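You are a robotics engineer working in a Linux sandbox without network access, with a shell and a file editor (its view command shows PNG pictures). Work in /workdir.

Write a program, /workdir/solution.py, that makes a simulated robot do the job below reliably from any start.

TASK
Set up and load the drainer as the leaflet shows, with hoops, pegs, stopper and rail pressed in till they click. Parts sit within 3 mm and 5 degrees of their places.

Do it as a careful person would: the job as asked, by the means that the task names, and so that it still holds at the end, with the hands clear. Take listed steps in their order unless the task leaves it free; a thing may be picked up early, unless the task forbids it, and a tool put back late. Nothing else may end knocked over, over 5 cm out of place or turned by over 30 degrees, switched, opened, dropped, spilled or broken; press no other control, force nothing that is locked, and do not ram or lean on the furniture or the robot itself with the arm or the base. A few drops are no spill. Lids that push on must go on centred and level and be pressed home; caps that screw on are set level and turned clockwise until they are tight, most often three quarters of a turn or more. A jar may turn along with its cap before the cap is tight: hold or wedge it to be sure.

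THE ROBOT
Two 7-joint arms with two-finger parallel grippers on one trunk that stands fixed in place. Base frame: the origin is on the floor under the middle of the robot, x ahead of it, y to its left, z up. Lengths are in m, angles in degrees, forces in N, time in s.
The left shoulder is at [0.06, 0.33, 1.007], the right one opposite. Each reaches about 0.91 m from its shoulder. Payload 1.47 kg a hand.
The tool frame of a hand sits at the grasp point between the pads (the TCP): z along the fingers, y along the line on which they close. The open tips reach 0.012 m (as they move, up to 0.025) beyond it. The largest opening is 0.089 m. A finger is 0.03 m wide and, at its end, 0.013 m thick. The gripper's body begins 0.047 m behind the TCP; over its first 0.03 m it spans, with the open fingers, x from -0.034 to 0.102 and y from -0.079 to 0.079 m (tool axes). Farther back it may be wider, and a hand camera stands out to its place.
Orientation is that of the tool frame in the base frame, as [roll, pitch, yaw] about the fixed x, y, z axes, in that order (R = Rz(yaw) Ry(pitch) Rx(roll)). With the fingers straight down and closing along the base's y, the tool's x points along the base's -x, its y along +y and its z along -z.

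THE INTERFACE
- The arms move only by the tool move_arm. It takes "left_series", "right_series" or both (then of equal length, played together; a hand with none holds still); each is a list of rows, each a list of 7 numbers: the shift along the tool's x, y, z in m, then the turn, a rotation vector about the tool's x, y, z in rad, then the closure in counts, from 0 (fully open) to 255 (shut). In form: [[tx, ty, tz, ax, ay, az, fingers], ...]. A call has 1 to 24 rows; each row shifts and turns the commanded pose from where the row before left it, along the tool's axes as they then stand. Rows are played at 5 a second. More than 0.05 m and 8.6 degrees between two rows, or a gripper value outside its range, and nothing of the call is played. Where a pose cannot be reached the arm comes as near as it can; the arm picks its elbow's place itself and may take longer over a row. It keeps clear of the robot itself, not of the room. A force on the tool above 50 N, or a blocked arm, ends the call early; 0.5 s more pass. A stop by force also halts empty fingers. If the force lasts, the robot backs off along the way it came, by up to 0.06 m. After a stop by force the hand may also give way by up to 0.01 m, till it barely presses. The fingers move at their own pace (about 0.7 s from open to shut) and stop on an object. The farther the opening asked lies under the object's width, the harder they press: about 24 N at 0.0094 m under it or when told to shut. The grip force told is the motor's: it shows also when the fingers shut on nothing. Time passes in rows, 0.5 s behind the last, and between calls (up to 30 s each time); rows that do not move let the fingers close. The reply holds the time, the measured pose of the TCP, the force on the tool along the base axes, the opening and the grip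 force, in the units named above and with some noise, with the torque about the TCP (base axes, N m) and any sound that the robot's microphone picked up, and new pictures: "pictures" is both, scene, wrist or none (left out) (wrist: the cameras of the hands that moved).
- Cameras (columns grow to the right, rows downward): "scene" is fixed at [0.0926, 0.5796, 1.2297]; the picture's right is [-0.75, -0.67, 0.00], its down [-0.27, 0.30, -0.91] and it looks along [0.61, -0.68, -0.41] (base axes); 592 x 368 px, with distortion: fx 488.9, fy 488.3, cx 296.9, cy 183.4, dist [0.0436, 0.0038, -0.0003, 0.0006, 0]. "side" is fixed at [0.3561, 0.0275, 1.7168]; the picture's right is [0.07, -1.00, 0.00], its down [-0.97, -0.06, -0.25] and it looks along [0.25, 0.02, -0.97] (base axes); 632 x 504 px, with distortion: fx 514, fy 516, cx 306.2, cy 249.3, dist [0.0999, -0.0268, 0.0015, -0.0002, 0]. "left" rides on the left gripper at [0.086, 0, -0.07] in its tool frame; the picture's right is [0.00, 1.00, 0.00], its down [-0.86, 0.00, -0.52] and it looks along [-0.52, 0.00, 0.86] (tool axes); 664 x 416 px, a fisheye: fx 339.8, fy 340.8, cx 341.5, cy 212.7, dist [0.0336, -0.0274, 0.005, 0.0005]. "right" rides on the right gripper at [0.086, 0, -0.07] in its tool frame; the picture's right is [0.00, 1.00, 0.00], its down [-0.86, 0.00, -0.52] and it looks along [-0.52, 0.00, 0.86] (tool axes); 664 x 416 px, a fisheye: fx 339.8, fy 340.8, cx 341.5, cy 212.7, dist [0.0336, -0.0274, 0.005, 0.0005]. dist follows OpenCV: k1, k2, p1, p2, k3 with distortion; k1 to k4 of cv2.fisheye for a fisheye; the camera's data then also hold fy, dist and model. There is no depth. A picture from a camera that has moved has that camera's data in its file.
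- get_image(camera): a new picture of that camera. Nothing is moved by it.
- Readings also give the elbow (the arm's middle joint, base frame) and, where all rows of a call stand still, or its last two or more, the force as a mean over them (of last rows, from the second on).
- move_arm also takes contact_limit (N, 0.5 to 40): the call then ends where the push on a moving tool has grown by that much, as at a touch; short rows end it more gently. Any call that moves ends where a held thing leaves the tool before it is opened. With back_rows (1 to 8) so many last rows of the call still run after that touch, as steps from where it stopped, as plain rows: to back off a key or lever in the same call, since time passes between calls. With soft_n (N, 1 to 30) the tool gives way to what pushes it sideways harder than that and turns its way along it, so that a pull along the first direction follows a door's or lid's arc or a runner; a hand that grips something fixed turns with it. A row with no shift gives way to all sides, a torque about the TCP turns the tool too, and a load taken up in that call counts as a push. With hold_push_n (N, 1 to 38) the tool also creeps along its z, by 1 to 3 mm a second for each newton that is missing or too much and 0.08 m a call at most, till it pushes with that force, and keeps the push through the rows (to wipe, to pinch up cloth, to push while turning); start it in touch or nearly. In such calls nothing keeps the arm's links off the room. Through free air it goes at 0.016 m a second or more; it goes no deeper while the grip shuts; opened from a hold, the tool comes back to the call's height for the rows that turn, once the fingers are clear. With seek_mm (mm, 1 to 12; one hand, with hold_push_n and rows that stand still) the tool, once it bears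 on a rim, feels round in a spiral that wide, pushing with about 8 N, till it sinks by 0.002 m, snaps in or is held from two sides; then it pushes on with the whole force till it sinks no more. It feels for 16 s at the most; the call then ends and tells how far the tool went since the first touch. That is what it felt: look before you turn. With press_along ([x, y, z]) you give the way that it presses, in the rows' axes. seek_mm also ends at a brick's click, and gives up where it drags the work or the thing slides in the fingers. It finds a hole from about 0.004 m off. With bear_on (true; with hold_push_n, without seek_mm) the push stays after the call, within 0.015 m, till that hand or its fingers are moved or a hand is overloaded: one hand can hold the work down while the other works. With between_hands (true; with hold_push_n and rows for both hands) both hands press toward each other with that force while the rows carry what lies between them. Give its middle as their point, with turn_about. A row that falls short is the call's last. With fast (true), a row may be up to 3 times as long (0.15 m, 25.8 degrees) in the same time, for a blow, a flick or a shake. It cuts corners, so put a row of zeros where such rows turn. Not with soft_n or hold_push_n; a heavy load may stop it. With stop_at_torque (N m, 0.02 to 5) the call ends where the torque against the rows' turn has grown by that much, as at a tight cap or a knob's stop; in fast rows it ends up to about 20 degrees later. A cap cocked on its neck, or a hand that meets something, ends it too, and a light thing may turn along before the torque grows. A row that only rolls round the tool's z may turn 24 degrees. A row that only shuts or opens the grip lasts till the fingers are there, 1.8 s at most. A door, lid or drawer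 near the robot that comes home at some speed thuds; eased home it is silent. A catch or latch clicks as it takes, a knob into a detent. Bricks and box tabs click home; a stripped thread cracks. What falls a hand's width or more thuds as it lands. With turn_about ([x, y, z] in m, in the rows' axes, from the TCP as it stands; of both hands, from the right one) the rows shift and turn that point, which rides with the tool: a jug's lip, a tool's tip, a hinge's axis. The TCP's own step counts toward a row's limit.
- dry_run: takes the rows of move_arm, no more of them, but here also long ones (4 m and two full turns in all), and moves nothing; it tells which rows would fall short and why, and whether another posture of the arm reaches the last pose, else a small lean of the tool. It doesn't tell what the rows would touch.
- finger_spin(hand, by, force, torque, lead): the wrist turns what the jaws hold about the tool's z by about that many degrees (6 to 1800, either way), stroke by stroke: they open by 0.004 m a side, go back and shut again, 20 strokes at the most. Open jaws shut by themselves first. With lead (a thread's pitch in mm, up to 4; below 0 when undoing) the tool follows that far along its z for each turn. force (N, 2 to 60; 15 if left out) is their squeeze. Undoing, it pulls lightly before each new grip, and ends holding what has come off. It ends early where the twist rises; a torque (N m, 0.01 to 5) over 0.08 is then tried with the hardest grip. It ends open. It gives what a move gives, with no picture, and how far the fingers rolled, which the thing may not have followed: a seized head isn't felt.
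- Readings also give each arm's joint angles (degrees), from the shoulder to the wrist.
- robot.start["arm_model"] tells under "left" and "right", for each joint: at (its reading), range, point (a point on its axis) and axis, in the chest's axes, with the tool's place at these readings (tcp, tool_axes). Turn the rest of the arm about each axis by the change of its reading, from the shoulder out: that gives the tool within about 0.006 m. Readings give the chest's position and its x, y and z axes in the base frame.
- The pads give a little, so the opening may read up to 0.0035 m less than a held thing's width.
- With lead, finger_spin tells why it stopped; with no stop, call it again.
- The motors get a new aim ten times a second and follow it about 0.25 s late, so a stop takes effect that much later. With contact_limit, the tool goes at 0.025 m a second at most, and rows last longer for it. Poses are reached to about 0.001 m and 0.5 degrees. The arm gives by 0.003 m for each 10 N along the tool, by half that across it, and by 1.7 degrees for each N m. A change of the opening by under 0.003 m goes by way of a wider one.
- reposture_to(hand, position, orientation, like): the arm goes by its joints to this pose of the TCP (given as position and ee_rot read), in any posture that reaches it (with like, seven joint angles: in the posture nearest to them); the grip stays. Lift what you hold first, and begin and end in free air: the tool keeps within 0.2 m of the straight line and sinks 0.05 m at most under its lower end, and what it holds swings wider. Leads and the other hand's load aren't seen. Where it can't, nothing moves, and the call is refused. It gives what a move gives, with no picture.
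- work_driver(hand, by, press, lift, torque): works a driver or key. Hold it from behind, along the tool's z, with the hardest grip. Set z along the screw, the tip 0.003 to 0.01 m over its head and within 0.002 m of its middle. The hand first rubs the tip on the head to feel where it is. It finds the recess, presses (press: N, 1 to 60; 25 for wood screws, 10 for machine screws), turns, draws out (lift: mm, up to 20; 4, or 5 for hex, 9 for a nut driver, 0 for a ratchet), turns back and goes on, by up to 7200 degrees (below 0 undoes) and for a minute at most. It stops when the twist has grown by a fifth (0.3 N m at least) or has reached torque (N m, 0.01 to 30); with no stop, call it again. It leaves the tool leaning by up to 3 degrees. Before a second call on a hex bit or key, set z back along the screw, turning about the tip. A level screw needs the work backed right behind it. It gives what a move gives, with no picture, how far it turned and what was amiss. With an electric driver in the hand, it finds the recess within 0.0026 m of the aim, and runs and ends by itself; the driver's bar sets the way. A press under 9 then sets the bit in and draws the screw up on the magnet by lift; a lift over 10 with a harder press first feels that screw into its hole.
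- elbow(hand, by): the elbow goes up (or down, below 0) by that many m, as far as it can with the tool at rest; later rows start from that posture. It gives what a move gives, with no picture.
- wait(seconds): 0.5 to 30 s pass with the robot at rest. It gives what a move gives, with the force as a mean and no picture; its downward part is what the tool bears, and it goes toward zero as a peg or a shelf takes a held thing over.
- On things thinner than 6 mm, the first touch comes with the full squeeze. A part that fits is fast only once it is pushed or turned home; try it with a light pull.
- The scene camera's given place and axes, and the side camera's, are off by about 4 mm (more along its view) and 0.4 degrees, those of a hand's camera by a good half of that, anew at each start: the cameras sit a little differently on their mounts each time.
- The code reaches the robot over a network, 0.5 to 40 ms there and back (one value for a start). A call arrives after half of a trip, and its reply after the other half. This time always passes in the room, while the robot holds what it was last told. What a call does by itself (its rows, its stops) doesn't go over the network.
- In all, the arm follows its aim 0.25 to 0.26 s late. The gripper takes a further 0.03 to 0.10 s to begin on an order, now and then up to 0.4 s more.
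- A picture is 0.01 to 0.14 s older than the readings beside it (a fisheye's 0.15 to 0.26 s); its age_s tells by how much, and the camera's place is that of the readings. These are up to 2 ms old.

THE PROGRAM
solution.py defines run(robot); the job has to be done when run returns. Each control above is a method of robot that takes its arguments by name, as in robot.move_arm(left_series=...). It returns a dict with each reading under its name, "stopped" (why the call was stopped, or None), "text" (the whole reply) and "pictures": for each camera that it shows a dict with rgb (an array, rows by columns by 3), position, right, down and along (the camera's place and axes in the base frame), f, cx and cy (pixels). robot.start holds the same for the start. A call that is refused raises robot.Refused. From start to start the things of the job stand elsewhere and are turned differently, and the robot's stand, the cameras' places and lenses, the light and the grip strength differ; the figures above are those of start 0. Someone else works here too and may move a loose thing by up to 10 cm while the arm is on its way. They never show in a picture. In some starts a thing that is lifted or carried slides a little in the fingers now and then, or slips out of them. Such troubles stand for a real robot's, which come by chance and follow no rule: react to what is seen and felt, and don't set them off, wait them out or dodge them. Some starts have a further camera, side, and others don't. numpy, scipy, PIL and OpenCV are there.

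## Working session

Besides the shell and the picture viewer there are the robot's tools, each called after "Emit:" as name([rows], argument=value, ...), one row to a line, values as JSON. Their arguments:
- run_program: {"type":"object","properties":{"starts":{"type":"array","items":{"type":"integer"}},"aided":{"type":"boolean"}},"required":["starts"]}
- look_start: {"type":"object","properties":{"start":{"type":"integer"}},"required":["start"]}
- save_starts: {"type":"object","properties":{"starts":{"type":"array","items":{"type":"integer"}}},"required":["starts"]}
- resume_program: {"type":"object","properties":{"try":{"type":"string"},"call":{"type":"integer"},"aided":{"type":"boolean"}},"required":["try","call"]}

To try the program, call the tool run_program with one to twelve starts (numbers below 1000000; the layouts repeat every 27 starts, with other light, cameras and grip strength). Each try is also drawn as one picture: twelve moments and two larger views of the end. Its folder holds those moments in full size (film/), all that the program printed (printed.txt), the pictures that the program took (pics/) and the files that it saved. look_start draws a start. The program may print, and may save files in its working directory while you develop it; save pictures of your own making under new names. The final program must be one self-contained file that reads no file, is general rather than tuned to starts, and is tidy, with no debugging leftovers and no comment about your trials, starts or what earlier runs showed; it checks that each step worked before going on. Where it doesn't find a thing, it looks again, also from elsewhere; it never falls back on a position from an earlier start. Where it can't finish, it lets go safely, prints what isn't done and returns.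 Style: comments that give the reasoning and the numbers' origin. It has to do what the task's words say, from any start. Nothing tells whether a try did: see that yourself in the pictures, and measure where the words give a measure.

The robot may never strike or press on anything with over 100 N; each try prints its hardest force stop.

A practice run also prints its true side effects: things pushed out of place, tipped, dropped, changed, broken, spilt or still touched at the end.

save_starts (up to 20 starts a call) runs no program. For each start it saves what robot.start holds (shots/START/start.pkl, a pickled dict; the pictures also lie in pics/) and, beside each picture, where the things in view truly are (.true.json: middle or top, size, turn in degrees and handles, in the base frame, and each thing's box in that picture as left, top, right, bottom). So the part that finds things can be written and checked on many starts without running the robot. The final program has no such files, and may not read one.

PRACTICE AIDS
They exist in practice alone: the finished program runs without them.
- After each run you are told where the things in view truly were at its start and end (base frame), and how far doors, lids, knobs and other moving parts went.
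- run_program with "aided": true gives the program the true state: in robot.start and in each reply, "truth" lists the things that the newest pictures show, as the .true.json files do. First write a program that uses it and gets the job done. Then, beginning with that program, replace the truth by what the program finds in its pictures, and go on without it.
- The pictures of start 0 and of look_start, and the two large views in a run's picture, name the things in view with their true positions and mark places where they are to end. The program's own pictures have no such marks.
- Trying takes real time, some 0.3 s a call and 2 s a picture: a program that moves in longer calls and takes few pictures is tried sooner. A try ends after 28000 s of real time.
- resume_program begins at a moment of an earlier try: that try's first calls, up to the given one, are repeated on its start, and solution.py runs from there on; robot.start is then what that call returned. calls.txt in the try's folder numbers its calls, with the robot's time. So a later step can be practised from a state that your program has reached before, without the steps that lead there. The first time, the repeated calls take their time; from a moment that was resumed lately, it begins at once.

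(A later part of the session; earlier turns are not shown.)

Emit:
run_program(starts=[200,201,202,203,204,205,206,207,208,209], aided=false)

```text
start 200: the program ran to its end; ended at 1361 s after 486 calls; force stops 0; side effects: none; picture: runs/058_start200/film.png
truly, at the start (base frame, m): drainer base middle [0.699, -0.019, 0.767], turned 93.0 degrees; hooked cutlery cup middle [0.689, -0.294, 0.796], turned 6.0 degrees; cup divider middle [0.652, -0.343, 0.758], turned 62.0 degrees; saucer middle [0.716, 0.191, 0.813], turned -90.0 degrees; saucer middle [0.716, 0.256, 0.813], turned -90.0 degrees; amber tea glass middle [0.571, 0.185, 0.788], turned -90.0 degrees; amber tea glass middle [0.571, 0.275, 0.788], turned -90.0 degrees; saucer hoop middle [0.561, 0.105, 0.791], turned -90.0 degrees; saucer hoop middle [0.561, 0.06, 0.791], turned -90.0 degrees; saucer hoop middle [0.561, 0.015, 0.791], turned -90.0 degrees; orange peg middle [0.561, -0.035, 0.781], turned -90.0 degrees; orange peg middle [0.561, -0.08, 0.781], turned -90.0 degrees; black drain stopper middle [0.813, -0.271, 0.752], turned 165.0 degrees; steel rail middle [0.711, -0.19, 0.812], turned -90.0 degrees; brown parts board middle [0.656, -0.005, 0.778], turned -90.0 degrees
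truly, at the end (base frame, m): drainer base middle [0.699, -0.019, 0.767], turned 93.0 degrees; hooked cutlery cup middle [0.679, 0.076, 0.831], turned 93.0 degrees; cup divider middle [0.652, -0.343, 0.758], turned 62.0 degrees; saucer middle [0.716, 0.191, 0.813], turned -90.0 degrees; saucer middle [0.716, 0.256, 0.813], turned -90.0 degrees; amber tea glass middle [0.637, 0.155, 0.788], turned -175.0 degrees; amber tea glass middle [0.571, 0.275, 0.788], turned -90.0 degrees; saucer hoop middle [0.704, -0.129, 0.799], turned -88.0 degrees; saucer hoop middle [0.701, -0.069, 0.799], turned -87.0 degrees; saucer hoop middle [0.703, -0.099, 0.799], turned -87.0 degrees; orange peg middle [0.733, -0.009, 0.789], turned -86.0 degrees; orange peg middle [0.664, -0.013, 0.789], turned -87.0 degrees; black drain stopper middle [0.747, 0.058, 0.772], turned -162.0 degrees; steel rail middle [0.678, 0.097, 0.82], turned -87.0 degrees; red checked tea towel middle [0.69, 0.488, 0.759]; yellow dish cloth middle [0.746, -0.464, 0.762]
divider: the divider was not where it had been
divider: no grip on the divider was within reach
divider: no grip on the divider was within reach
divider: no grip on the divider was within reach
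divider: no grip on the divider was within reach
divider: no grip on the divider was within reach
divider: no grip on the divider was within reach
divider: no grip on the divider was within reach
divider: no grip on the divider was within reach
divider: the hand did not close well on the glass
Not done: divider, saucer, saucer, glass, glass

start 201: the program ran to its end; ended at 759 s after 364 calls; force stops 0; side effects: none; picture: runs/058_start201/film.png
truly, at the start (base frame, m): drainer base middle [0.701, -0.005, 0.767], turned -90.0 degrees; hooked cutlery cup middle [0.635, -0.267, 0.796], turned 113.0 degrees; cup divider middle [0.553, -0.192, 0.756], turned -79.0 degrees; saucer middle [0.716, 0.191, 0.813], turned -90.0 degrees; saucer middle [0.716, 0.256, 0.813], turned -90.0 degrees; amber tea glass middle [0.571, 0.185, 0.788], turned -90.0 degrees; amber tea glass middle [0.571, 0.275, 0.788], turned -90.0 degrees; saucer hoop middle [0.561, 0.105, 0.791], turned -90.0 degrees; saucer hoop middle [0.561, 0.06, 0.791], turned -90.0 degrees; saucer hoop middle [0.561, 0.015, 0.791], turned -90.0 degrees; orange peg middle [0.561, -0.035, 0.781], turned -90.0 degrees; orange peg middle [0.561, -0.08, 0.781], turned -90.0 degrees; black drain stopper middle [0.527, -0.063, 0.764], turned 148.0 degrees; steel rail middle [0.711, -0.19, 0.812], turned -90.0 degrees; brown parts board middle [0.656, -0.005, 0.778], turned -90.0 degrees
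truly, at the end (base frame, m): drainer base middle [0.701, -0.005, 0.767], turned -90.0 degrees; hooked cutlery cup middle [0.715, -0.101, 0.831], turned -90.0 degrees; cup divider middle [0.716, -0.095, 0.841], turned 90.0 degrees; saucer middle [0.702, 0.092, 0.833], turned -15.0 degrees; saucer middle [0.701, 0.062, 0.833], turned -10.0 degrees; amber tea glass middle [0.738, -0.013, 0.796], turned -119.0 degrees; amber tea glass middle [0.667, -0.013, 0.796], turned -105.0 degrees; saucer hoop middle [0.701, 0.045, 0.799], turned -90.0 degrees; saucer hoop middle [0.701, 0.075, 0.799], turned -90.0 degrees; saucer hoop middle [0.701, 0.105, 0.799], turned -90.0 degrees; orange peg middle [0.666, -0.013, 0.789], turned -89.0 degrees; orange peg middle [0.736, -0.013, 0.789], turned -59.0 degrees; black drain stopper middle [0.649, -0.08, 0.772], turned 148.0 degrees; steel rail middle [0.716, -0.122, 0.82], turned -90.0 degrees; red checked tea towel middle [0.69, 0.488, 0.759]; yellow dish cloth middle [0.746, -0.464, 0.762]
cup: the hand met something on its way to the cup
The drainer is set up and loaded.

start 202: the program ran to its end; ended at 920 s after 441 calls; force stops 0; side effects: none; picture: runs/058_start202/film.png
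truly, at the start (base frame, m): drainer base middle [0.701, -0.105, 0.767], turned -90.0 degrees; hooked cutlery cup middle [0.69, -0.387, 0.796], turned 85.0 degrees; cup divider middle [0.524, -0.412, 0.754], turned 106.0 degrees; saucer middle [0.716, 0.091, 0.813], turned -90.0 degrees; saucer middle [0.716, 0.156, 0.813], turned -90.0 degrees; amber tea glass middle [0.571, 0.085, 0.788], turned -90.0 degrees; amber tea glass middle [0.571, 0.175, 0.788], turned -90.0 degrees; saucer hoop middle [0.561, 0.005, 0.791], turned -90.0 degrees; saucer hoop middle [0.561, -0.04, 0.791], turned -90.0 degrees; saucer hoop middle [0.561, -0.085, 0.791], turned -90.0 degrees; orange peg middle [0.561, -0.135, 0.781], turned -90.0 degrees; orange peg middle [0.561, -0.18, 0.781], turned -90.0 degrees; black drain stopper middle [0.551, -0.318, 0.764], turned -32.0 degrees; steel rail middle [0.711, -0.29, 0.812], turned -90.0 degrees; brown parts board middle [0.656, -0.105, 0.778], turned -90.0 degrees
truly, at the end (base frame, m): drainer base middle [0.701, -0.106, 0.767], turned -90.0 degrees; hooked cutlery cup middle [0.715, -0.202, 0.831], turned -90.0 degrees; cup divider middle [0.715, -0.195, 0.841], turned 90.0 degrees; saucer middle [0.701, -0.009, 0.833], turned -164.0 degrees; saucer middle [0.701, -0.039, 0.833], turned -6.0 degrees; amber tea glass middle [0.736, -0.114, 0.796], turned -120.0 degrees; amber tea glass middle [0.666, -0.114, 0.796], turned -119.0 degrees; saucer hoop middle [0.701, -0.026, 0.799], turned -90.0 degrees; saucer hoop middle [0.701, -0.056, 0.799], turned -90.0 degrees; saucer hoop middle [0.701, 0.004, 0.799], turned -90.0 degrees; orange peg middle [0.736, -0.114, 0.789], turned -120.0 degrees; orange peg middle [0.666, -0.114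, 0.789], turned -87.0 degrees; black drain stopper middle [0.649, -0.181, 0.772], turned -32.0 degrees; steel rail middle [0.716, -0.223, 0.82], turned -90.0 degrees; red checked tea towel middle [0.69, 0.388, 0.759]
divider: the divider has unclicked a part
The drainer is set up and loaded.

start 203: the program ran to its end; ended at 1380 s after 488 calls; force stops 0; side effects: none; picture: runs/058_start203/film.png
truly, at the start (base frame, m): drainer base middle [0.701, 0.095, 0.767], turned -90.0 degrees; hooked cutlery cup middle [0.618, -0.184, 0.796], turned 85.0 degrees; cup divider middle [0.592, -0.015, 0.756], turned -9.0 degrees; saucer middle [0.716, 0.291, 0.813], turned -90.0 degrees; saucer middle [0.716, 0.356, 0.813], turned -90.0 degrees; amber tea glass middle [0.571, 0.285, 0.788], turned -90.0 degrees; amber tea glass middle [0.571, 0.375, 0.788], turned -90.0 degrees; saucer hoop middle [0.561, 0.205, 0.791], turned -90.0 degrees; saucer hoop middle [0.561, 0.16, 0.791], turned -90.0 degrees; saucer hoop middle [0.561, 0.115, 0.791], turned -90.0 degrees; orange peg middle [0.561, 0.065, 0.781], turned -90.0 degrees; orange peg middle [0.561, 0.02, 0.781], turned -90.0 degrees; black drain stopper middle [0.775, -0.208, 0.764], turned 156.0 degrees; steel rail middle [0.711, -0.09, 0.812], turned -90.0 degrees; brown parts board middle [0.656, 0.095, 0.778], turned -90.0 degrees
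truly, at the end (base frame, m): drainer base middle [0.701, 0.095, 0.767], turned -90.0 degrees; hooked cutlery cup middle [0.618, -0.184, 0.796], turned 85.0 degrees; cup divider middle [0.592, -0.015, 0.756], turned -9.0 degrees; saucer middle [0.716, 0.291, 0.813], turned -90.0 degrees; saucer middle [0.716, 0.356, 0.813], turned -90.0 degrees; amber tea glass middle [0.571, 0.285, 0.788], turned -90.0 degrees; amber tea glass middle [0.571, 0.375, 0.788], turned -90.0 degrees; saucer hoop middle [0.701, 0.205, 0.799], turned -89.0 degrees; saucer hoop middle [0.701, 0.145, 0.799], turned -90.0 degrees; saucer hoop middle [0.701, 0.175, 0.799], turned -90.0 degrees; orange peg middle [0.592, 0.077, 0.781], turned 179.0 degrees; orange peg middle [0.62, 0.252, 0.781], turned 179.0 degrees; black drain stopper middle [0.775, -0.208, 0.764], turned 156.0 degrees; steel rail middle [0.711, -0.09, 0.812], turned -90.0 degrees; red checked tea towel middle [0.69, 0.588, 0.759]; yellow dish cloth middle [0.746, -0.364, 0.762]
hoop: the hoop will not go into its place
hoop: the hoop will not go into its place
hoop: a part has come unclicked
peg: the peg will not go into its place
peg: the peg will not go into its place
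peg: the peg has shifted
peg: the right arm does not get where it is sent
peg: the base is not where it had been
peg: the base is not where it had been
peg: the base is not where it had been
peg: the base is not where it had been
peg: the base is not where it had been
peg: the base is not where it had been
Not done: peg, peg, stopper, rail, cup, divider, saucer, saucer, glass, glass

start 204: the program ran to its end; ended at 841 s after 405 calls; force stops 0; side effects: none; picture: runs/058_start204/film.png
truly, at the start (base frame, m): drainer base middle [0.701, 0.045, 0.767], turned -90.0 degrees; hooked cutlery cup middle [0.76, -0.234, 0.796], turned 34.0 degrees; cup divider middle [0.601, -0.261, 0.756], turned -58.0 degrees; saucer middle [0.716, 0.241, 0.813], turned -90.0 degrees; saucer middle [0.716, 0.306, 0.813], turned -90.0 degrees; amber tea glass middle [0.571, 0.235, 0.788], turned -90.0 degrees; amber tea glass middle [0.571, 0.325, 0.788], turned -90.0 degrees; saucer hoop middle [0.561, 0.155, 0.791], turned -90.0 degrees; saucer hoop middle [0.561, 0.11, 0.791], turned -90.0 degrees; saucer hoop middle [0.561, 0.065, 0.791], turned -90.0 degrees; orange peg middle [0.561, 0.015, 0.781], turned -90.0 degrees; orange peg middle [0.561, -0.03, 0.781], turned -90.0 degrees; black drain stopper middle [0.631, -0.145, 0.764], turned 9.0 degrees; steel rail middle [0.711, -0.14, 0.812], turned -90.0 degrees; brown parts board middle [0.656, 0.045, 0.778], turned -90.0 degrees
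truly, at the end (base frame, m): drainer base middle [0.701, 0.045, 0.767], turned -90.0 degrees; hooked cutlery cup middle [0.716, -0.051, 0.831], turned -90.0 degrees; cup divider middle [0.715, -0.045, 0.841], turned 90.0 degrees; saucer middle [0.701, 0.142, 0.833], turned -87.0 degrees; saucer middle [0.701, 0.112, 0.833], turned -12.0 degrees; amber tea glass middle [0.736, 0.037, 0.796], turned -89.0 degrees; amber tea glass middle [0.667, 0.036, 0.796], turned -120.0 degrees; saucer hoop middle [0.701, 0.095, 0.799], turned -90.0 degrees; saucer hoop middle [0.701, 0.125, 0.799], turned -90.0 degrees; saucer hoop middle [0.701, 0.155, 0.799], turned -90.0 degrees; orange peg middle [0.666, 0.037, 0.789], turned -90.0 degrees; orange peg middle [0.736, 0.037, 0.789], turned -60.0 degrees; black drain stopper middle [0.649, -0.03, 0.772], turned 38.0 degrees; steel rail middle [0.716, -0.072, 0.82], turned -90.0 degrees; red checked tea towel middle [0.69, 0.538, 0.759]; yellow dish cloth middle [0.746, -0.414, 0.762]
The drainer is set up and loaded.

start 205: the program ran to its end; ended at 879 s after 431 calls; force stops 0; side effects: none; picture: runs/058_start205/film.png
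truly, at the start (base frame, m): drainer base middle [0.701, -0.005, 0.767], turned -90.0 degrees; hooked cutlery cup middle [0.681, -0.268, 0.796], turned -107.0 degrees; cup divider middle [0.595, -0.21, 0.756], turned -175.0 degrees; saucer middle [0.716, 0.191, 0.813], turned -90.0 degrees; saucer middle [0.716, 0.256, 0.813], turned -90.0 degrees; amber tea glass middle [0.571, 0.185, 0.788], turned -90.0 degrees; amber tea glass middle [0.571, 0.275, 0.788], turned -90.0 degrees; saucer hoop middle [0.561, 0.105, 0.791], turned -90.0 degrees; saucer hoop middle [0.561, 0.06, 0.791], turned -90.0 degrees; saucer hoop middle [0.561, 0.015, 0.791], turned -90.0 degrees; orange peg middle [0.561, -0.035, 0.781], turned -90.0 degrees; orange peg middle [0.561, -0.08, 0.781], turned -90.0 degrees; black drain stopper middle [0.591, -0.144, 0.764], turned 5.0 degrees; steel rail middle [0.711, -0.19, 0.812], turned -90.0 degrees; brown parts board middle [0.656, -0.005, 0.778], turned -90.0 degrees
truly, at the end (base frame, m): drainer base middle [0.699, -0.005, 0.767], turned -89.0 degrees; hooked cutlery cup middle [0.714, -0.101, 0.831], turned -90.0 degrees; cup divider middle [0.714, -0.094, 0.841], turned 91.0 degrees; saucer middle [0.698, 0.091, 0.833], turned -10.0 degrees; saucer middle [0.699, 0.061, 0.833], turned -7.0 degrees; amber tea glass middle [0.735, -0.013, 0.796], turned -105.0 degrees; amber tea glass middle [0.665, -0.014, 0.796], turned -104.0 degrees; saucer hoop middle [0.699, 0.045, 0.799], turned -89.0 degrees; saucer hoop middle [0.699, 0.075, 0.799], turned -89.0 degrees; saucer hoop middle [0.698, 0.105, 0.799], turned -90.0 degrees; orange peg middle [0.664, -0.014, 0.789], turned -83.0 degrees; orange peg middle [0.734, -0.013,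 0.789], turned -58.0 degrees; black drain stopper middle [0.648, -0.081, 0.772], turned 6.0 degrees; steel rail middle [0.716, -0.122, 0.82], turned -90.0 degrees; red checked tea towel middle [0.69, 0.488, 0.759]; yellow dish cloth middle [0.746, -0.464, 0.762]
divider: the divider has unclicked a part
The drainer is set up and loaded.

start 206: the program ran to its end; ended at 687 s after 356 calls; force stops 0; side effects: none; picture: runs/058_start206/film.png
truly, at the start (base frame, m): drainer base middle [0.701, 0.045, 0.767], turned -90.0 degrees; hooked cutlery cup middle [0.645, -0.203, 0.796], turned 104.0 degrees; cup divider middle [0.539, -0.145, 0.756], turned -60.0 degrees; saucer middle [0.716, 0.241, 0.813], turned -90.0 degrees; saucer middle [0.716, 0.306, 0.813], turned -90.0 degrees; amber tea glass middle [0.571, 0.235, 0.788], turned -90.0 degrees; amber tea glass middle [0.571, 0.325, 0.788], turned -90.0 degrees; saucer hoop middle [0.561, 0.155, 0.791], turned -90.0 degrees; saucer hoop middle [0.561, 0.11, 0.791], turned -90.0 degrees; saucer hoop middle [0.561, 0.065, 0.791], turned -90.0 degrees; orange peg middle [0.561, 0.015, 0.781], turned -90.0 degrees; orange peg middle [0.561, -0.03, 0.781], turned -90.0 degrees; black drain stopper middle [0.528, 0.009, 0.764], turned 174.0 degrees; steel rail middle [0.711, -0.14, 0.812], turned -90.0 degrees; brown parts board middle [0.656, 0.045, 0.778], turned -90.0 degrees; red checked tea towel middle [0.69, 0.538, 0.759]
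truly, at the end (base frame, m): drainer base middle [0.701, 0.045, 0.767], turned -90.0 degrees; hooked cutlery cup middle [0.717, -0.051, 0.831], turned -90.0 degrees; cup divider middle [0.717, -0.044, 0.841], turned 90.0 degrees; saucer middle [0.701, 0.142, 0.833], turned -101.0 degrees; saucer middle [0.701, 0.111, 0.833], turned -11.0 degrees; amber tea glass middle [0.735, 0.037, 0.796], turned -91.0 degrees; amber tea glass middle [0.666, 0.035, 0.796], turned -120.0 degrees; saucer hoop middle [0.701, 0.095, 0.799], turned -90.0 degrees; saucer hoop middle [0.701, 0.125, 0.799], turned -90.0 degrees; saucer hoop middle [0.701, 0.155, 0.799], turned -90.0 degrees; orange peg middle [0.666, 0.037, 0.789], turned -90.0 degrees; orange peg middle [0.736, 0.037, 0.789], turned -60.0 degrees; black drain stopper middle [0.649, -0.03, 0.772], turned 174.0 degrees; steel rail middle [0.716, -0.072, 0.82], turned -90.0 degrees; red checked tea towel middle [0.69, 0.538, 0.759]; yellow dish cloth middle [0.746, -0.414, 0.762]
The drainer is set up and loaded.

start 207: the program ran to its end; ended at 956 s after 336 calls; force stops 0; side effects: none; picture: runs/058_start207/film.png
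truly, at the start (base frame, m): drainer base middle [0.701, 0.045, 0.767], turned -90.0 degrees; hooked cutlery cup middle [0.671, -0.2, 0.796], turned -176.0 degrees; cup divider middle [0.577, -0.098, 0.756], turned 137.0 degrees; saucer middle [0.716, 0.241, 0.813], turned -90.0 degrees; saucer middle [0.716, 0.306, 0.813], turned -90.0 degrees; amber tea glass middle [0.571, 0.235, 0.788], turned -90.0 degrees; amber tea glass middle [0.571, 0.325, 0.788], turned -90.0 degrees; saucer hoop middle [0.561, 0.155, 0.791], turned -90.0 degrees; saucer hoop middle [0.561, 0.11, 0.791], turned -90.0 degrees; saucer hoop middle [0.561, 0.065, 0.791], turned -90.0 degrees; orange peg middle [0.561, 0.015, 0.781], turned -90.0 degrees; orange peg middle [0.561, -0.03, 0.781], turned -90.0 degrees; black drain stopper middle [0.603, 0.007, 0.764], turned 167.0 degrees; steel rail middle [0.711, -0.14, 0.812], turned -90.0 degrees; brown parts board middle [0.656, 0.045, 0.778], turned -90.0 degrees
truly, at the end (base frame, m): drainer base middle [0.7, 0.045, 0.767], turned -90.0 degrees; hooked cutlery cup middle [0.671, -0.2, 0.796], turned -176.0 degrees; cup divider middle [0.577, -0.116, 0.756], turned -180.0 degrees; saucer middle [0.716, 0.241, 0.813], turned -90.0 degrees; saucer middle [0.716, 0.306, 0.813], turned -90.0 degrees; amber tea glass middle [0.571, 0.235, 0.788], turned -90.0 degrees; amber tea glass middle [0.571, 0.325, 0.788], turned -90.0 degrees; saucer hoop middle [0.7, 0.095, 0.799], turned -90.0 degrees; saucer hoop middle [0.7, 0.125, 0.799], turned -90.0 degrees; saucer hoop middle [0.7, 0.155, 0.799], turned -90.0 degrees; orange peg middle [0.665, 0.037, 0.789], turned -89.0 degrees; orange peg middle [0.735, 0.037, 0.789], turned -59.0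 degrees; black drain stopper middle [0.556, -0.006, 0.761], turned 97.0 degrees; steel rail middle [0.711, -0.14, 0.812], turned -90.0 degrees; red checked tea towel middle [0.69, 0.538, 0.759]; yellow dish cloth middle [0.746, -0.414, 0.762]
stopper: the hand did not close well on the stopper
stopper: the stopper was not where it had been
stopper: no grip on the stopper was within reach
stopper: no grip on the stopper was within reach
stopper: no grip on the stopper was within reach
stopper: no grip on the stopper was within reach
stopper: no grip on the stopper was within reach
stopper: no grip on the stopper was within reach
stopper: no grip on the stopper was within reach
stopper: no grip on the stopper was within reach
Not done: stopper, rail, cup, divider, saucer, saucer, glass, glass

start 208: the program ran to its end; ended at 848 s after 439 calls; force stops 0; side effects: none; picture: runs/058_start208/film.png
truly, at the start (base frame, m): drainer base middle [0.701, -0.005, 0.767], turned -90.0 degrees; hooked cutlery cup middle [0.688, -0.271, 0.796], turned 81.0 degrees; cup divider middle [0.557, -0.303, 0.756], turned -64.0 degrees; saucer middle [0.716, 0.191, 0.813], turned -90.0 degrees; saucer middle [0.716, 0.256, 0.813], turned -90.0 degrees; amber tea glass middle [0.571, 0.185, 0.788], turned -90.0 degrees; amber tea glass middle [0.571, 0.275, 0.788], turned -90.0 degrees; saucer hoop middle [0.561, 0.105, 0.791], turned -90.0 degrees; saucer hoop middle [0.561, 0.06, 0.791], turned -90.0 degrees; saucer hoop middle [0.561, 0.015, 0.791], turned -90.0 degrees; orange peg middle [0.561, -0.035, 0.781], turned -90.0 degrees; orange peg middle [0.561, -0.08, 0.781], turned -90.0 degrees; black drain stopper middle [0.533, -0.223, 0.764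], turned 122.0 degrees; steel rail middle [0.711, -0.19, 0.812], turned -90.0 degrees; brown parts board middle [0.656, -0.005, 0.778], turned -90.0 degrees
truly, at the end (base frame, m): drainer base middle [0.701, -0.005, 0.767], turned -90.0 degrees; hooked cutlery cup middle [0.715, -0.101, 0.831], turned -90.0 degrees; cup divider middle [0.714, -0.094, 0.841], turned 90.0 degrees; saucer middle [0.701, 0.091, 0.833], turned -7.0 degrees; saucer middle [0.701, 0.061, 0.833], turned -10.0 degrees; amber tea glass middle [0.736, -0.012, 0.796], turned -119.0 degrees; amber tea glass middle [0.666, -0.014, 0.796], turned -119.0 degrees; saucer hoop middle [0.701, 0.045, 0.799], turned -90.0 degrees; saucer hoop middle [0.701, 0.075, 0.799], turned -90.0 degrees; saucer hoop middle [0.701, 0.105, 0.799], turned -90.0 degrees; orange peg middle [0.666, -0.013, 0.789], turned -90.0 degrees; orange peg middle [0.736, -0.013, 0.789], turned -61.0 degrees; black drain stopper middle [0.649, -0.08, 0.772], turned 122.0 degrees; steel rail middle [0.716, -0.122, 0.82], turned -90.0 degrees; red checked tea towel middle [0.69, 0.488, 0.759]; yellow dish cloth middle [0.746, -0.464, 0.762]
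cup: the cup has unclicked a part
glass: the glass does not sit in its place
The drainer is set up and loaded.

start 209: the program ran to its end; ended at 971 s after 485 calls; force stops 0; side effects: none; picture: runs/058_start209/film.png
truly, at the start (base frame, m): drainer base middle [0.701, -0.005, 0.767], turned -90.0 degrees; hooked cutlery cup middle [0.776, -0.293, 0.796], turned -115.0 degrees; cup divider middle [0.585, -0.201, 0.756], turned 83.0 degrees; saucer middle [0.716, 0.191, 0.813], turned -90.0 degrees; saucer middle [0.716, 0.256, 0.813], turned -90.0 degrees; amber tea glass middle [0.571, 0.185, 0.788], turned -90.0 degrees; amber tea glass middle [0.571, 0.275, 0.788], turned -90.0 degrees; saucer hoop middle [0.561, 0.105, 0.791], turned -90.0 degrees; saucer hoop middle [0.561, 0.06, 0.791], turned -90.0 degrees; saucer hoop middle [0.561, 0.015, 0.791], turned -90.0 degrees; orange peg middle [0.561, -0.035, 0.781], turned -90.0 degrees; orange peg middle [0.561, -0.08, 0.781], turned -90.0 degrees; black drain stopper middle [0.621, -0.31, 0.764], turned -49.0 degrees; steel rail middle [0.711, -0.19, 0.812], turned -90.0 degrees; brown parts board middle [0.656, -0.005, 0.778], turned -90.0 degrees
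truly, at the end (base frame, m): drainer base middle [0.701, -0.005, 0.767], turned -90.0 degrees; hooked cutlery cup middle [0.715, -0.101, 0.831], turned -90.0 degrees; cup divider middle [0.715, -0.095, 0.841], turned 90.0 degrees; saucer middle [0.701, 0.092, 0.833], turned -11.0 degrees; saucer middle [0.701, 0.061, 0.833], turned -12.0 degrees; amber tea glass middle [0.736, -0.014, 0.796], turned -106.0 degrees; amber tea glass middle [0.666, -0.013, 0.796], turned -76.0 degrees; saucer hoop middle [0.701, 0.045, 0.799], turned -90.0 degrees; saucer hoop middle [0.701, 0.075, 0.799], turned -90.0 degrees; saucer hoop middle [0.701, 0.105, 0.799], turned -90.0 degrees; orange peg middle [0.666, -0.013, 0.789], turned -89.0 degrees; orange peg middle [0.736, -0.013, 0.789], turned -59.0 degrees; black drain stopper middle [0.649, -0.08, 0.772], turned -19.0 degrees; steel rail middle [0.716, -0.122, 0.82], turned -90.0 degrees; red checked tea towel middle [0.69, 0.488, 0.759]; yellow dish cloth middle [0.746, -0.464, 0.762]
divider: the divider has unclicked a part
divider: the divider has unclicked a part
glass: the hand did not close well on the glass
The drainer is set up and loaded.
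```

View /workdir/runs/058_start200/film.png

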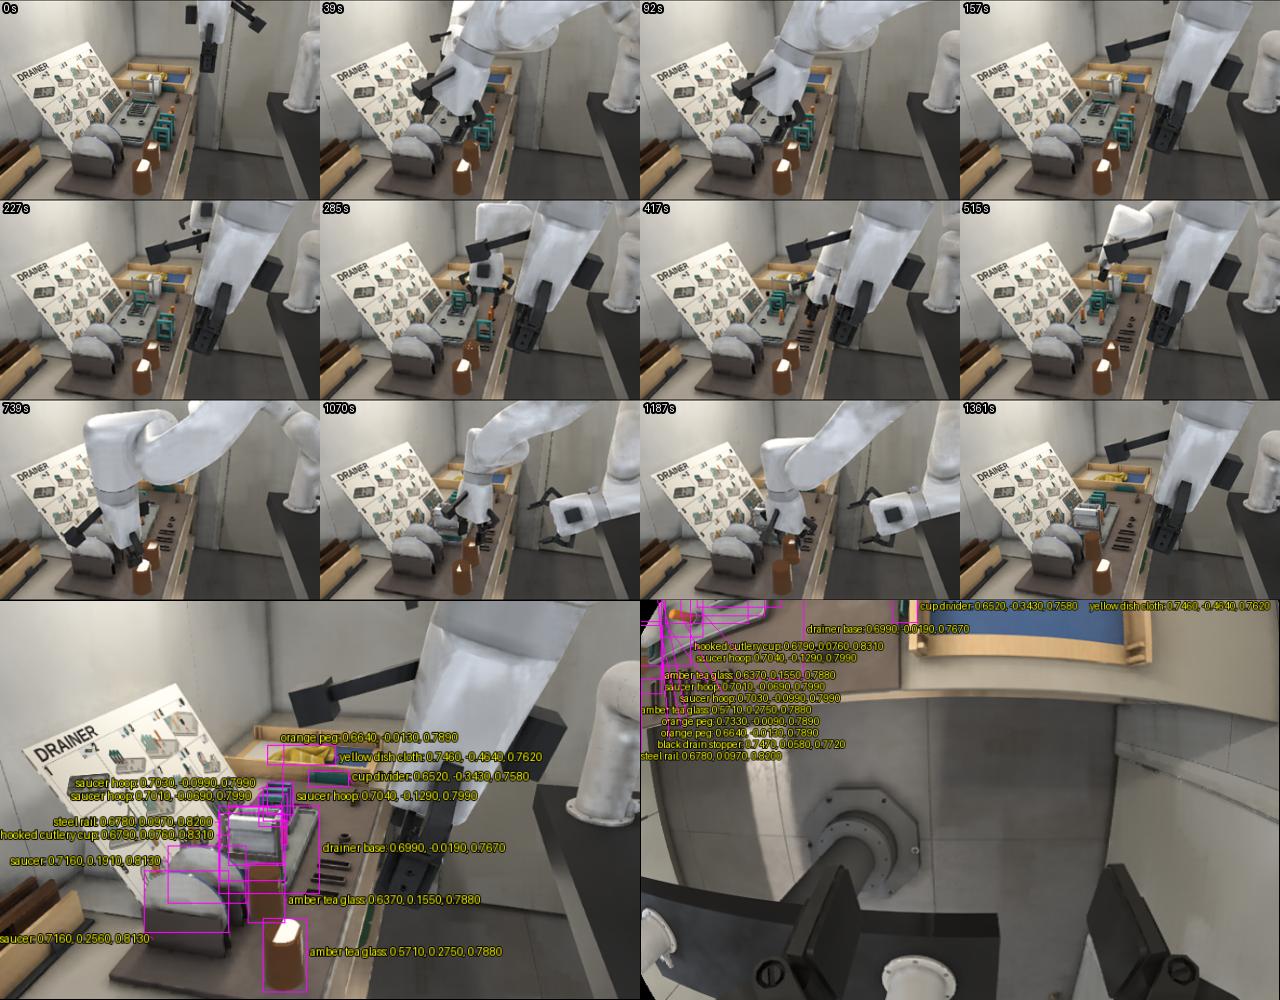

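```bash
cd /workdir; ls runs/058_start200 runs/058_start200/pics | head -120; head -30 runs/058_start200/calls.txt | cut -c1-200
```

```text
runs/058_start200:
calls.txt
film
film.png
pics
printed.txt
solution.py

runs/058_start200/pics:
000_left.json
000_left.png
000_right.json
000_right.png
000_scene.json
000_scene.png
000_side.json
000_side.png
002_left.json
002_left.png
008_left.json
008_left.png
010_left.json
010_left.png
016_left.json
016_left.png
021_right.json
021_right.png
024_right.json
024_right.png
030_right.json
030_right.png
032_right.json
032_right.png
035_right.json
035_right.png
039_left.json
039_left.png
043_right.json
043_right.png
046_left.json
046_left.png
051_left.json
051_left.png
054_left.json
054_left.png
055_left.json
055_left.png
061_right.json
061_right.png
064_right.json
064_right.png
067_right.json
067_right.png
077_left.json
077_left.png
077_right.json
077_right.png
090_left.json
090_left.png
090_right.json
090_right.png
097_right.json
097_right.png
107_left.json
107_left.png
107_right.json
107_right.png
128_left.json
128_left.png
128_right.json
128_right.png
134_right.json
134_right.png
145_left.json
145_left.png
145_right.json
145_right.png
171_left.json
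171_left.png
171_right.json
171_right.png
174_left.json
174_left.png
185_left.json
185_left.png
185_right.json
185_right.png
197_left.json
197_left.png
197_right.json
197_right.png
201_right.json
201_right.png
214_left.json
214_left.png
214_right.json
214_right.png
225_left.json
225_left.png
225_right.json
225_right.png
228_right.json
228_right.png
240_left.json
240_left.png
240_right.json
240_right.png
251_left.json
251_left.png
251_right.json
251_right.png
253_right.json
253_right.png
264_left.json
264_left.png
264_right.json
264_right.png
274_left.json
274_left.png
274_right.json
1 3.1 s move_arm
2 3.9 s move_arm
3 7.6 s move_arm
4 11.1 s reposture_to
5 13.8 s move_arm
6 14.6 s move_arm
7 17.8 s move_arm
8 18.5 s move_arm
9 22.4 s move_arm
10 25.6 s reposture_to
11 27.5 s move_arm
12 28.2 s move_arm
13 30.5 s move_arm
14 32.6 s reposture_to
15 34.7 s move_arm
16 35.5 s move_arm
17 39.3 s move_arm
18 40.1 s move_arm
19 44.5 s move_arm
20 47.7 s reposture_to
21 50.2 s move_arm
22 51.0 s move_arm
23 54.2 s move_arm
24 54.9 s move_arm
25 86.2 s move_arm
26 86.9 s move_arm
27 91.8 s move_arm
28 94.6 s move_arm
29 95.3 s move_arm
30 102.2 s move_arm
```

View /workdir/runs/058_start203/film.png

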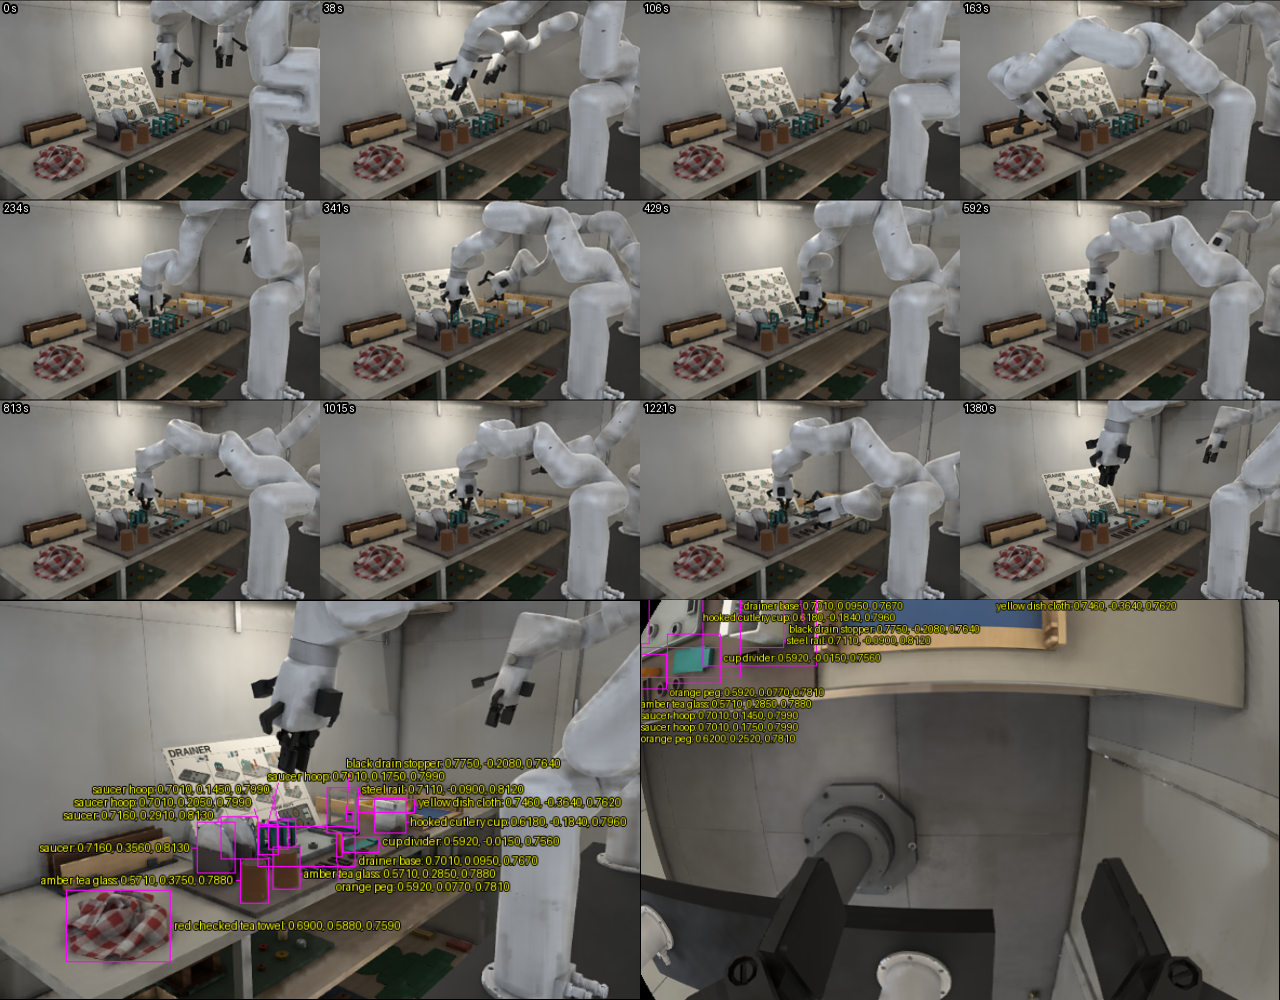

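View /workdir/runs/058_start207/film.png

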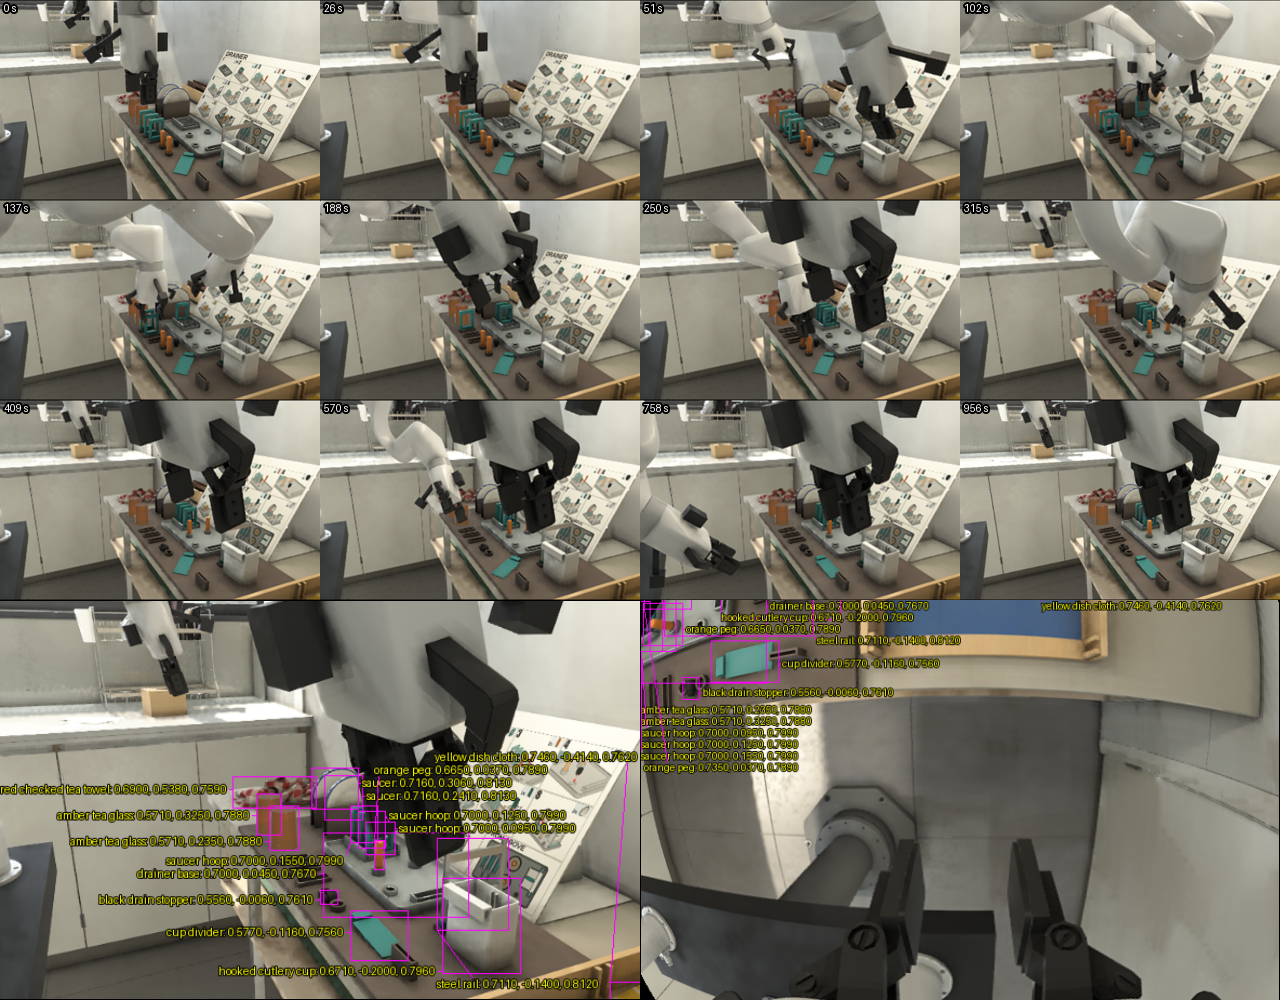

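```bash
cd /workdir && cat runs/058_start200/pics/002_left.json; echo; cat rep.py | head -60; cat mont.py; ls shots | head -80 | tr '\n' ' '; sed -n 1,54p sim.py
```

```text
{"position": [0.5305, 0.102, 1.049], "right": [-0.5878, 0.7047, -0.3974], "down": [0.7068, 0.6862, 0.1716], "along": [0.3936, -0.1799, -0.9015], "f": 339.8, "cx": 341.5, "cy": 212.7, "fy": 340.8, "dist": [0.0336, -0.0274, 0.005, 0.0005], "model": "fisheye", "age_s": 0.2}
from dev import *
np.set_printoptions(precision=2,suppress=True,linewidth=220)
KINDS = {k.name: k for k in (TRAY, PARTS_BOARD, SURROUNDINGS, HOOPS, PEGS, STOPPERS, RAILS, CUPS, DIVIDERS, SAUCERS, GLASSES)}
_d=open('/workdir/dbg.py').read(); exec(_d[_d.index('def restore'):_d.index('def wrap')])
class R0:
    class Refused(Exception): pass
def load(run,n,job=None):
    run=glob.glob('/workdir/runs/'+run+'*')[0] if not os.path.isdir('/workdir/runs/'+run) else '/workdir/runs/'+run
    if job is None:
        r=R0(); r.start=pickle.load(open(run+'/start.pkl','rb')); job=Job(r)
    f=run+'/look%03d.pkl'%n
    if not os.path.exists(f):
        restore(job,pickle.load(open(run+'/state%03d.pkl'%n,'rb'))); return job,[],None
    d=pickle.load(open(f,'rb')); restore(job,d['state'])
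    V=[]
    for side,png in d['views']:
        rgb=cv2.imdecode(png,1); v=View(rgb,job.arms[side=='right'],job.hands()); v.rgb=rgb; V.append(v)
    return job,V,d['truth']
def looks(run): return sorted(int(f.split('look')[-1][:-4]) for f in glob.glob('/workdir/runs/'+run+'/look*.pkl'))
def overlay(view,found,k=2,gain=1.0,crop=None):
    im=cv2.resize(np.clip(view.rgb*gain,0,255).astype(np.uint8),None,fx=k,fy=k,interpolation=cv2.INTER_CUBIC)
    for t in found:
        if t.view is not view: continue
        for p,a in zip(t.pixels,t.agreement()):
            q=np.round((p+0.5)*k-0.5).astype(int); cv2.circle(im,tuple(q),1 if k>=2 else 0,(0,255,0) if a>0.5 else (255,0,255),-1)
    if crop is not None:
        c=np.clip(view.project(crop[0]).astype(int),crop[1],(664-crop[1],416-crop[1])); im=im[(c[1]-crop[1])*k:(c[1]+crop[1])*k,(c[0]-crop[1])*k:(c[0]+crop[1])*k]
    return im
def truly(thing,truth):
    T=[t for t in true_things(truth or []) if t.kind is thing.kind]
    return min(T,key=lambda t:np.linalg.norm(t.middle-thing.middle)) if T else None
if __name__=='__main__':
    ims=[]
    for a in sys.argv[2:]:
        j,V,tr=load(sys.argv[1],int(a))
        F=traces([t for t in j.things if t is not j.board],V,j.things)
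        ims+=[overlay(v,F,1 if len(sys.argv)>4 else 2) for v in V]
    save('a.png',tile(ims,3 if len(sys.argv)>4 else 2))
def views_of(run,ns,last=None):
    job,_,_=load(run,last or ns[-1]); mounts=[a.mount for a in job.arms]; V=[]
    for n in ns:
        _,v,tr=load(run,n,job); V+=v
    load(run,last or ns[-1],job)
    return job,V
def survey_of(run):
    L=looks(run); job,V=views_of(run,L[:8],L[8]); return job,V
import sys,cv2,numpy as np,glob
# usage: mont.py out scale cols files...
out=sys.argv[1]; sc=float(sys.argv[2]); cols=int(sys.argv[3]); T=[]
for f in sys.argv[4:]:
    crop=None
    if ':' in f: f,c=f.split(':'); crop=[int(x) for x in c.split(',')]
    im=cv2.imread(f)
    if crop: im=im[crop[1]:crop[3],crop[0]:crop[2]]
    im=cv2.resize(im,None,fx=sc,fy=sc,interpolation=cv2.INTER_CUBIC if sc>1 else cv2.INTER_AREA)
    cv2.putText(im,f.split('/')[-1][:-4],(5,18),0,0.6,(0,0,255),2); T.append(im)
h=max(t.shape[0] for t in T); w=max(t.shape[1] for t in T)
T=[cv2.copyMakeBorder(t,0,h-t.shape[0],0,w-t.shape[1],0) for t in T]
while len(T)%cols: T.append(T[0]*0)
cv2.imwrite('/workdir/v/'+out,np.vstack([np.hstack(T[i:i+cols]) for i in range(0,len(T),cols)]))
0 1 10 11 12 13 14 15 16 17 18 19 2 20 21 22 23 24 25 26 3 4 5 6 7 8 9 """Kinematic stand-in for the robot: checks that plans exist and how long they take."""
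from dev import *
import json
np.set_printoptions(precision=2,suppress=True,linewidth=200)
def layout(s):
    T=[]
    for f in glob.glob(f'/workdir/shots/{s}/pics/*.true.json'):
        d=json.load(open(f)); T+=d if isinstance(d,list) else d['things']
    S=true_things(T)
    if not any(t.kind is PARTS_BOARD for t in S):
        y=[t for t in S if t.kind is RAILS][0].c[1]+0.185; b=Thing(PARTS_BOARD,at(0.656,y,0.752)@about(EZ,-90)); S.append(b)
    b=[t for t in S if t.kind is PARTS_BOARD][0]; b.pose=at(*b.pose[:2,3],0.752)@about(EZ,-90)
    if s==11:
        d=[t for t in S if t.kind is DIVIDERS][0]; T=about(EZ,int(os.environ.get('H',0)))@about(EY,90); d.pose=shifted(T,d.c-apply(T,d.shape.middle))
    return S
class Fake:
    class Refused(Exception): pass
    def __init__(s,n):
        s.start=pickle.load(open(f'/workdir/shots/{n}/start.pkl','rb')); s.k={h:Arm(s,h,lambda r:0) for h in('left','right')}; s.t=0; s.rep=0; s.job=None; s.worst=1
        for a in s.k.values(): a.pose=a.forward(a.joints)[0]
    def reply(s,stop=None,text=''):
        r=dict(stopped=stop,text=text,pictures=s.start['pictures'])
        for h,a in s.k.items():
            r[h+'_position']=a.pose[:3,3]; r[h+'_ee_rot']=Rotation.from_matrix(a.pose[:3,:3]).as_euler('xyz',degrees=True); r[h+'_joint angles']=np.degrees(a.joints); r[h+'_gripper_width']=a.width
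        return r
    def move_arm(s,pictures=None,contact_limit=None,**kw):
        text=''; stop=None
        for h,a in s.k.items():
            rows=kw.get(h+'_series')
            if rows is None: continue
            assert len(rows)<=24
            for r in rows:
                assert np.linalg.norm(r[:3])<=0.05 and np.degrees(np.linalg.norm(r[3:6]))<=8.6,r
                if contact_limit==13: text='heard: snap'; break
                if contact_limit in(2.5,2) and s.left(h)<0.0005: stop='touch'; break
                a.pose=a.pose@pose(spin(r[3:6]),r[:3]); a.joints,ok=a.solve(a.pose,a.joints,5); s.t+=0.2
                if not ok or (a.joints<a.limits[:,0]).any() or (a.joints>a.limits[:,1]).any(): print('   !! short',h,np.degrees(a.joints).round(),a.pose[:3,3],a.pose[:3,2],[f.name for f in __import__('traceback').extract_stack()][3:-2])
                s.z=getattr(s,'z',0)+r[2]
                A=s.job.arms[h=='right']
                if A.load: A.load.pose=a.pose@A.hold
                d=a.distance_to(s.k['left' if h=='right' else 'right'],a.joints)
                if d<-0.02 and d<s.worst: print('   !! near',h,round(d,3),a.pose[:3,3],s.k['left' if h=='right' else 'right'].pose[:3,3],[f.name for f in __import__('traceback').extract_stack()][3:-2],s.job.next_step().kind.name)
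                s.worst=min(s.worst,d)
            a.width=s.w if r[6]==255 else 0.0888-0.000349*r[6]
        s.t+=0.5
        return s.reply(stop,text)
    def left(s,h): A=s.job.arms[h=="right"]; return s.job.height_left(A,s.job.cur) if "lay_down" not in [f.name for f in __import__("traceback").extract_stack()] else apply(A.load.pose,A.load.shape.corners)[:,2].min()-0.752
    def reposture_to(s,hand,position,orientation,like):
        a=s.k[hand]; a.pose=pose(Rotation.from_euler('xyz',orientation,degrees=True).as_matrix(),position); a.joints,ok=a.solve(a.pose,np.radians(like),20); s.t+=5; s.rep+=1
        if not ok or np.isinf(a.strain(a.joints)): print('   !! reposture',np.degrees(a.joints),ok)
        return s.reply()
class SJ(Job):
    def calibrate(s,a,b):
        s.things=layout(s.n); s.board=s.all_of(PARTS_BOARD)[0]; s.room=[Thing(SURROUNDINGS,s.board.pose)]; return True
```

Emit:
save_starts(starts=[200,201,202,203,204,205,206,207,208,209])

```text
shots/200: start.pkl, pics/000_scene.true.json, pics/000_right.true.json, pics/000_left.true.json, pics/000_side.true.json
shots/201: start.pkl, pics/000_scene.true.json, pics/000_right.true.json, pics/000_left.true.json, pics/000_side.true.json
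shots/202: start.pkl, pics/000_scene.true.json, pics/000_right.true.json, pics/000_left.true.json, pics/000_side.true.json
shots/203: start.pkl, pics/000_scene.true.json, pics/000_right.true.json, pics/000_left.true.json, pics/000_side.true.json
shots/204: start.pkl, pics/000_scene.true.json, pics/000_right.true.json, pics/000_left.true.json, pics/000_side.true.json
shots/205: start.pkl, pics/000_scene.true.json, pics/000_right.true.json, pics/000_left.true.json, pics/000_side.true.json
shots/206: start.pkl, pics/000_scene.true.json, pics/000_right.true.json, pics/000_left.true.json, pics/000_side.true.json
shots/207: start.pkl, pics/000_scene.true.json, pics/000_right.true.json, pics/000_left.true.json, pics/000_side.true.json
shots/208: start.pkl, pics/000_scene.true.json, pics/000_right.true.json, pics/000_left.true.json, pics/000_side.true.json
shots/209: start.pkl, pics/000_scene.true.json, pics/000_right.true.json, pics/000_left.true.json, pics/000_side.true.json
```

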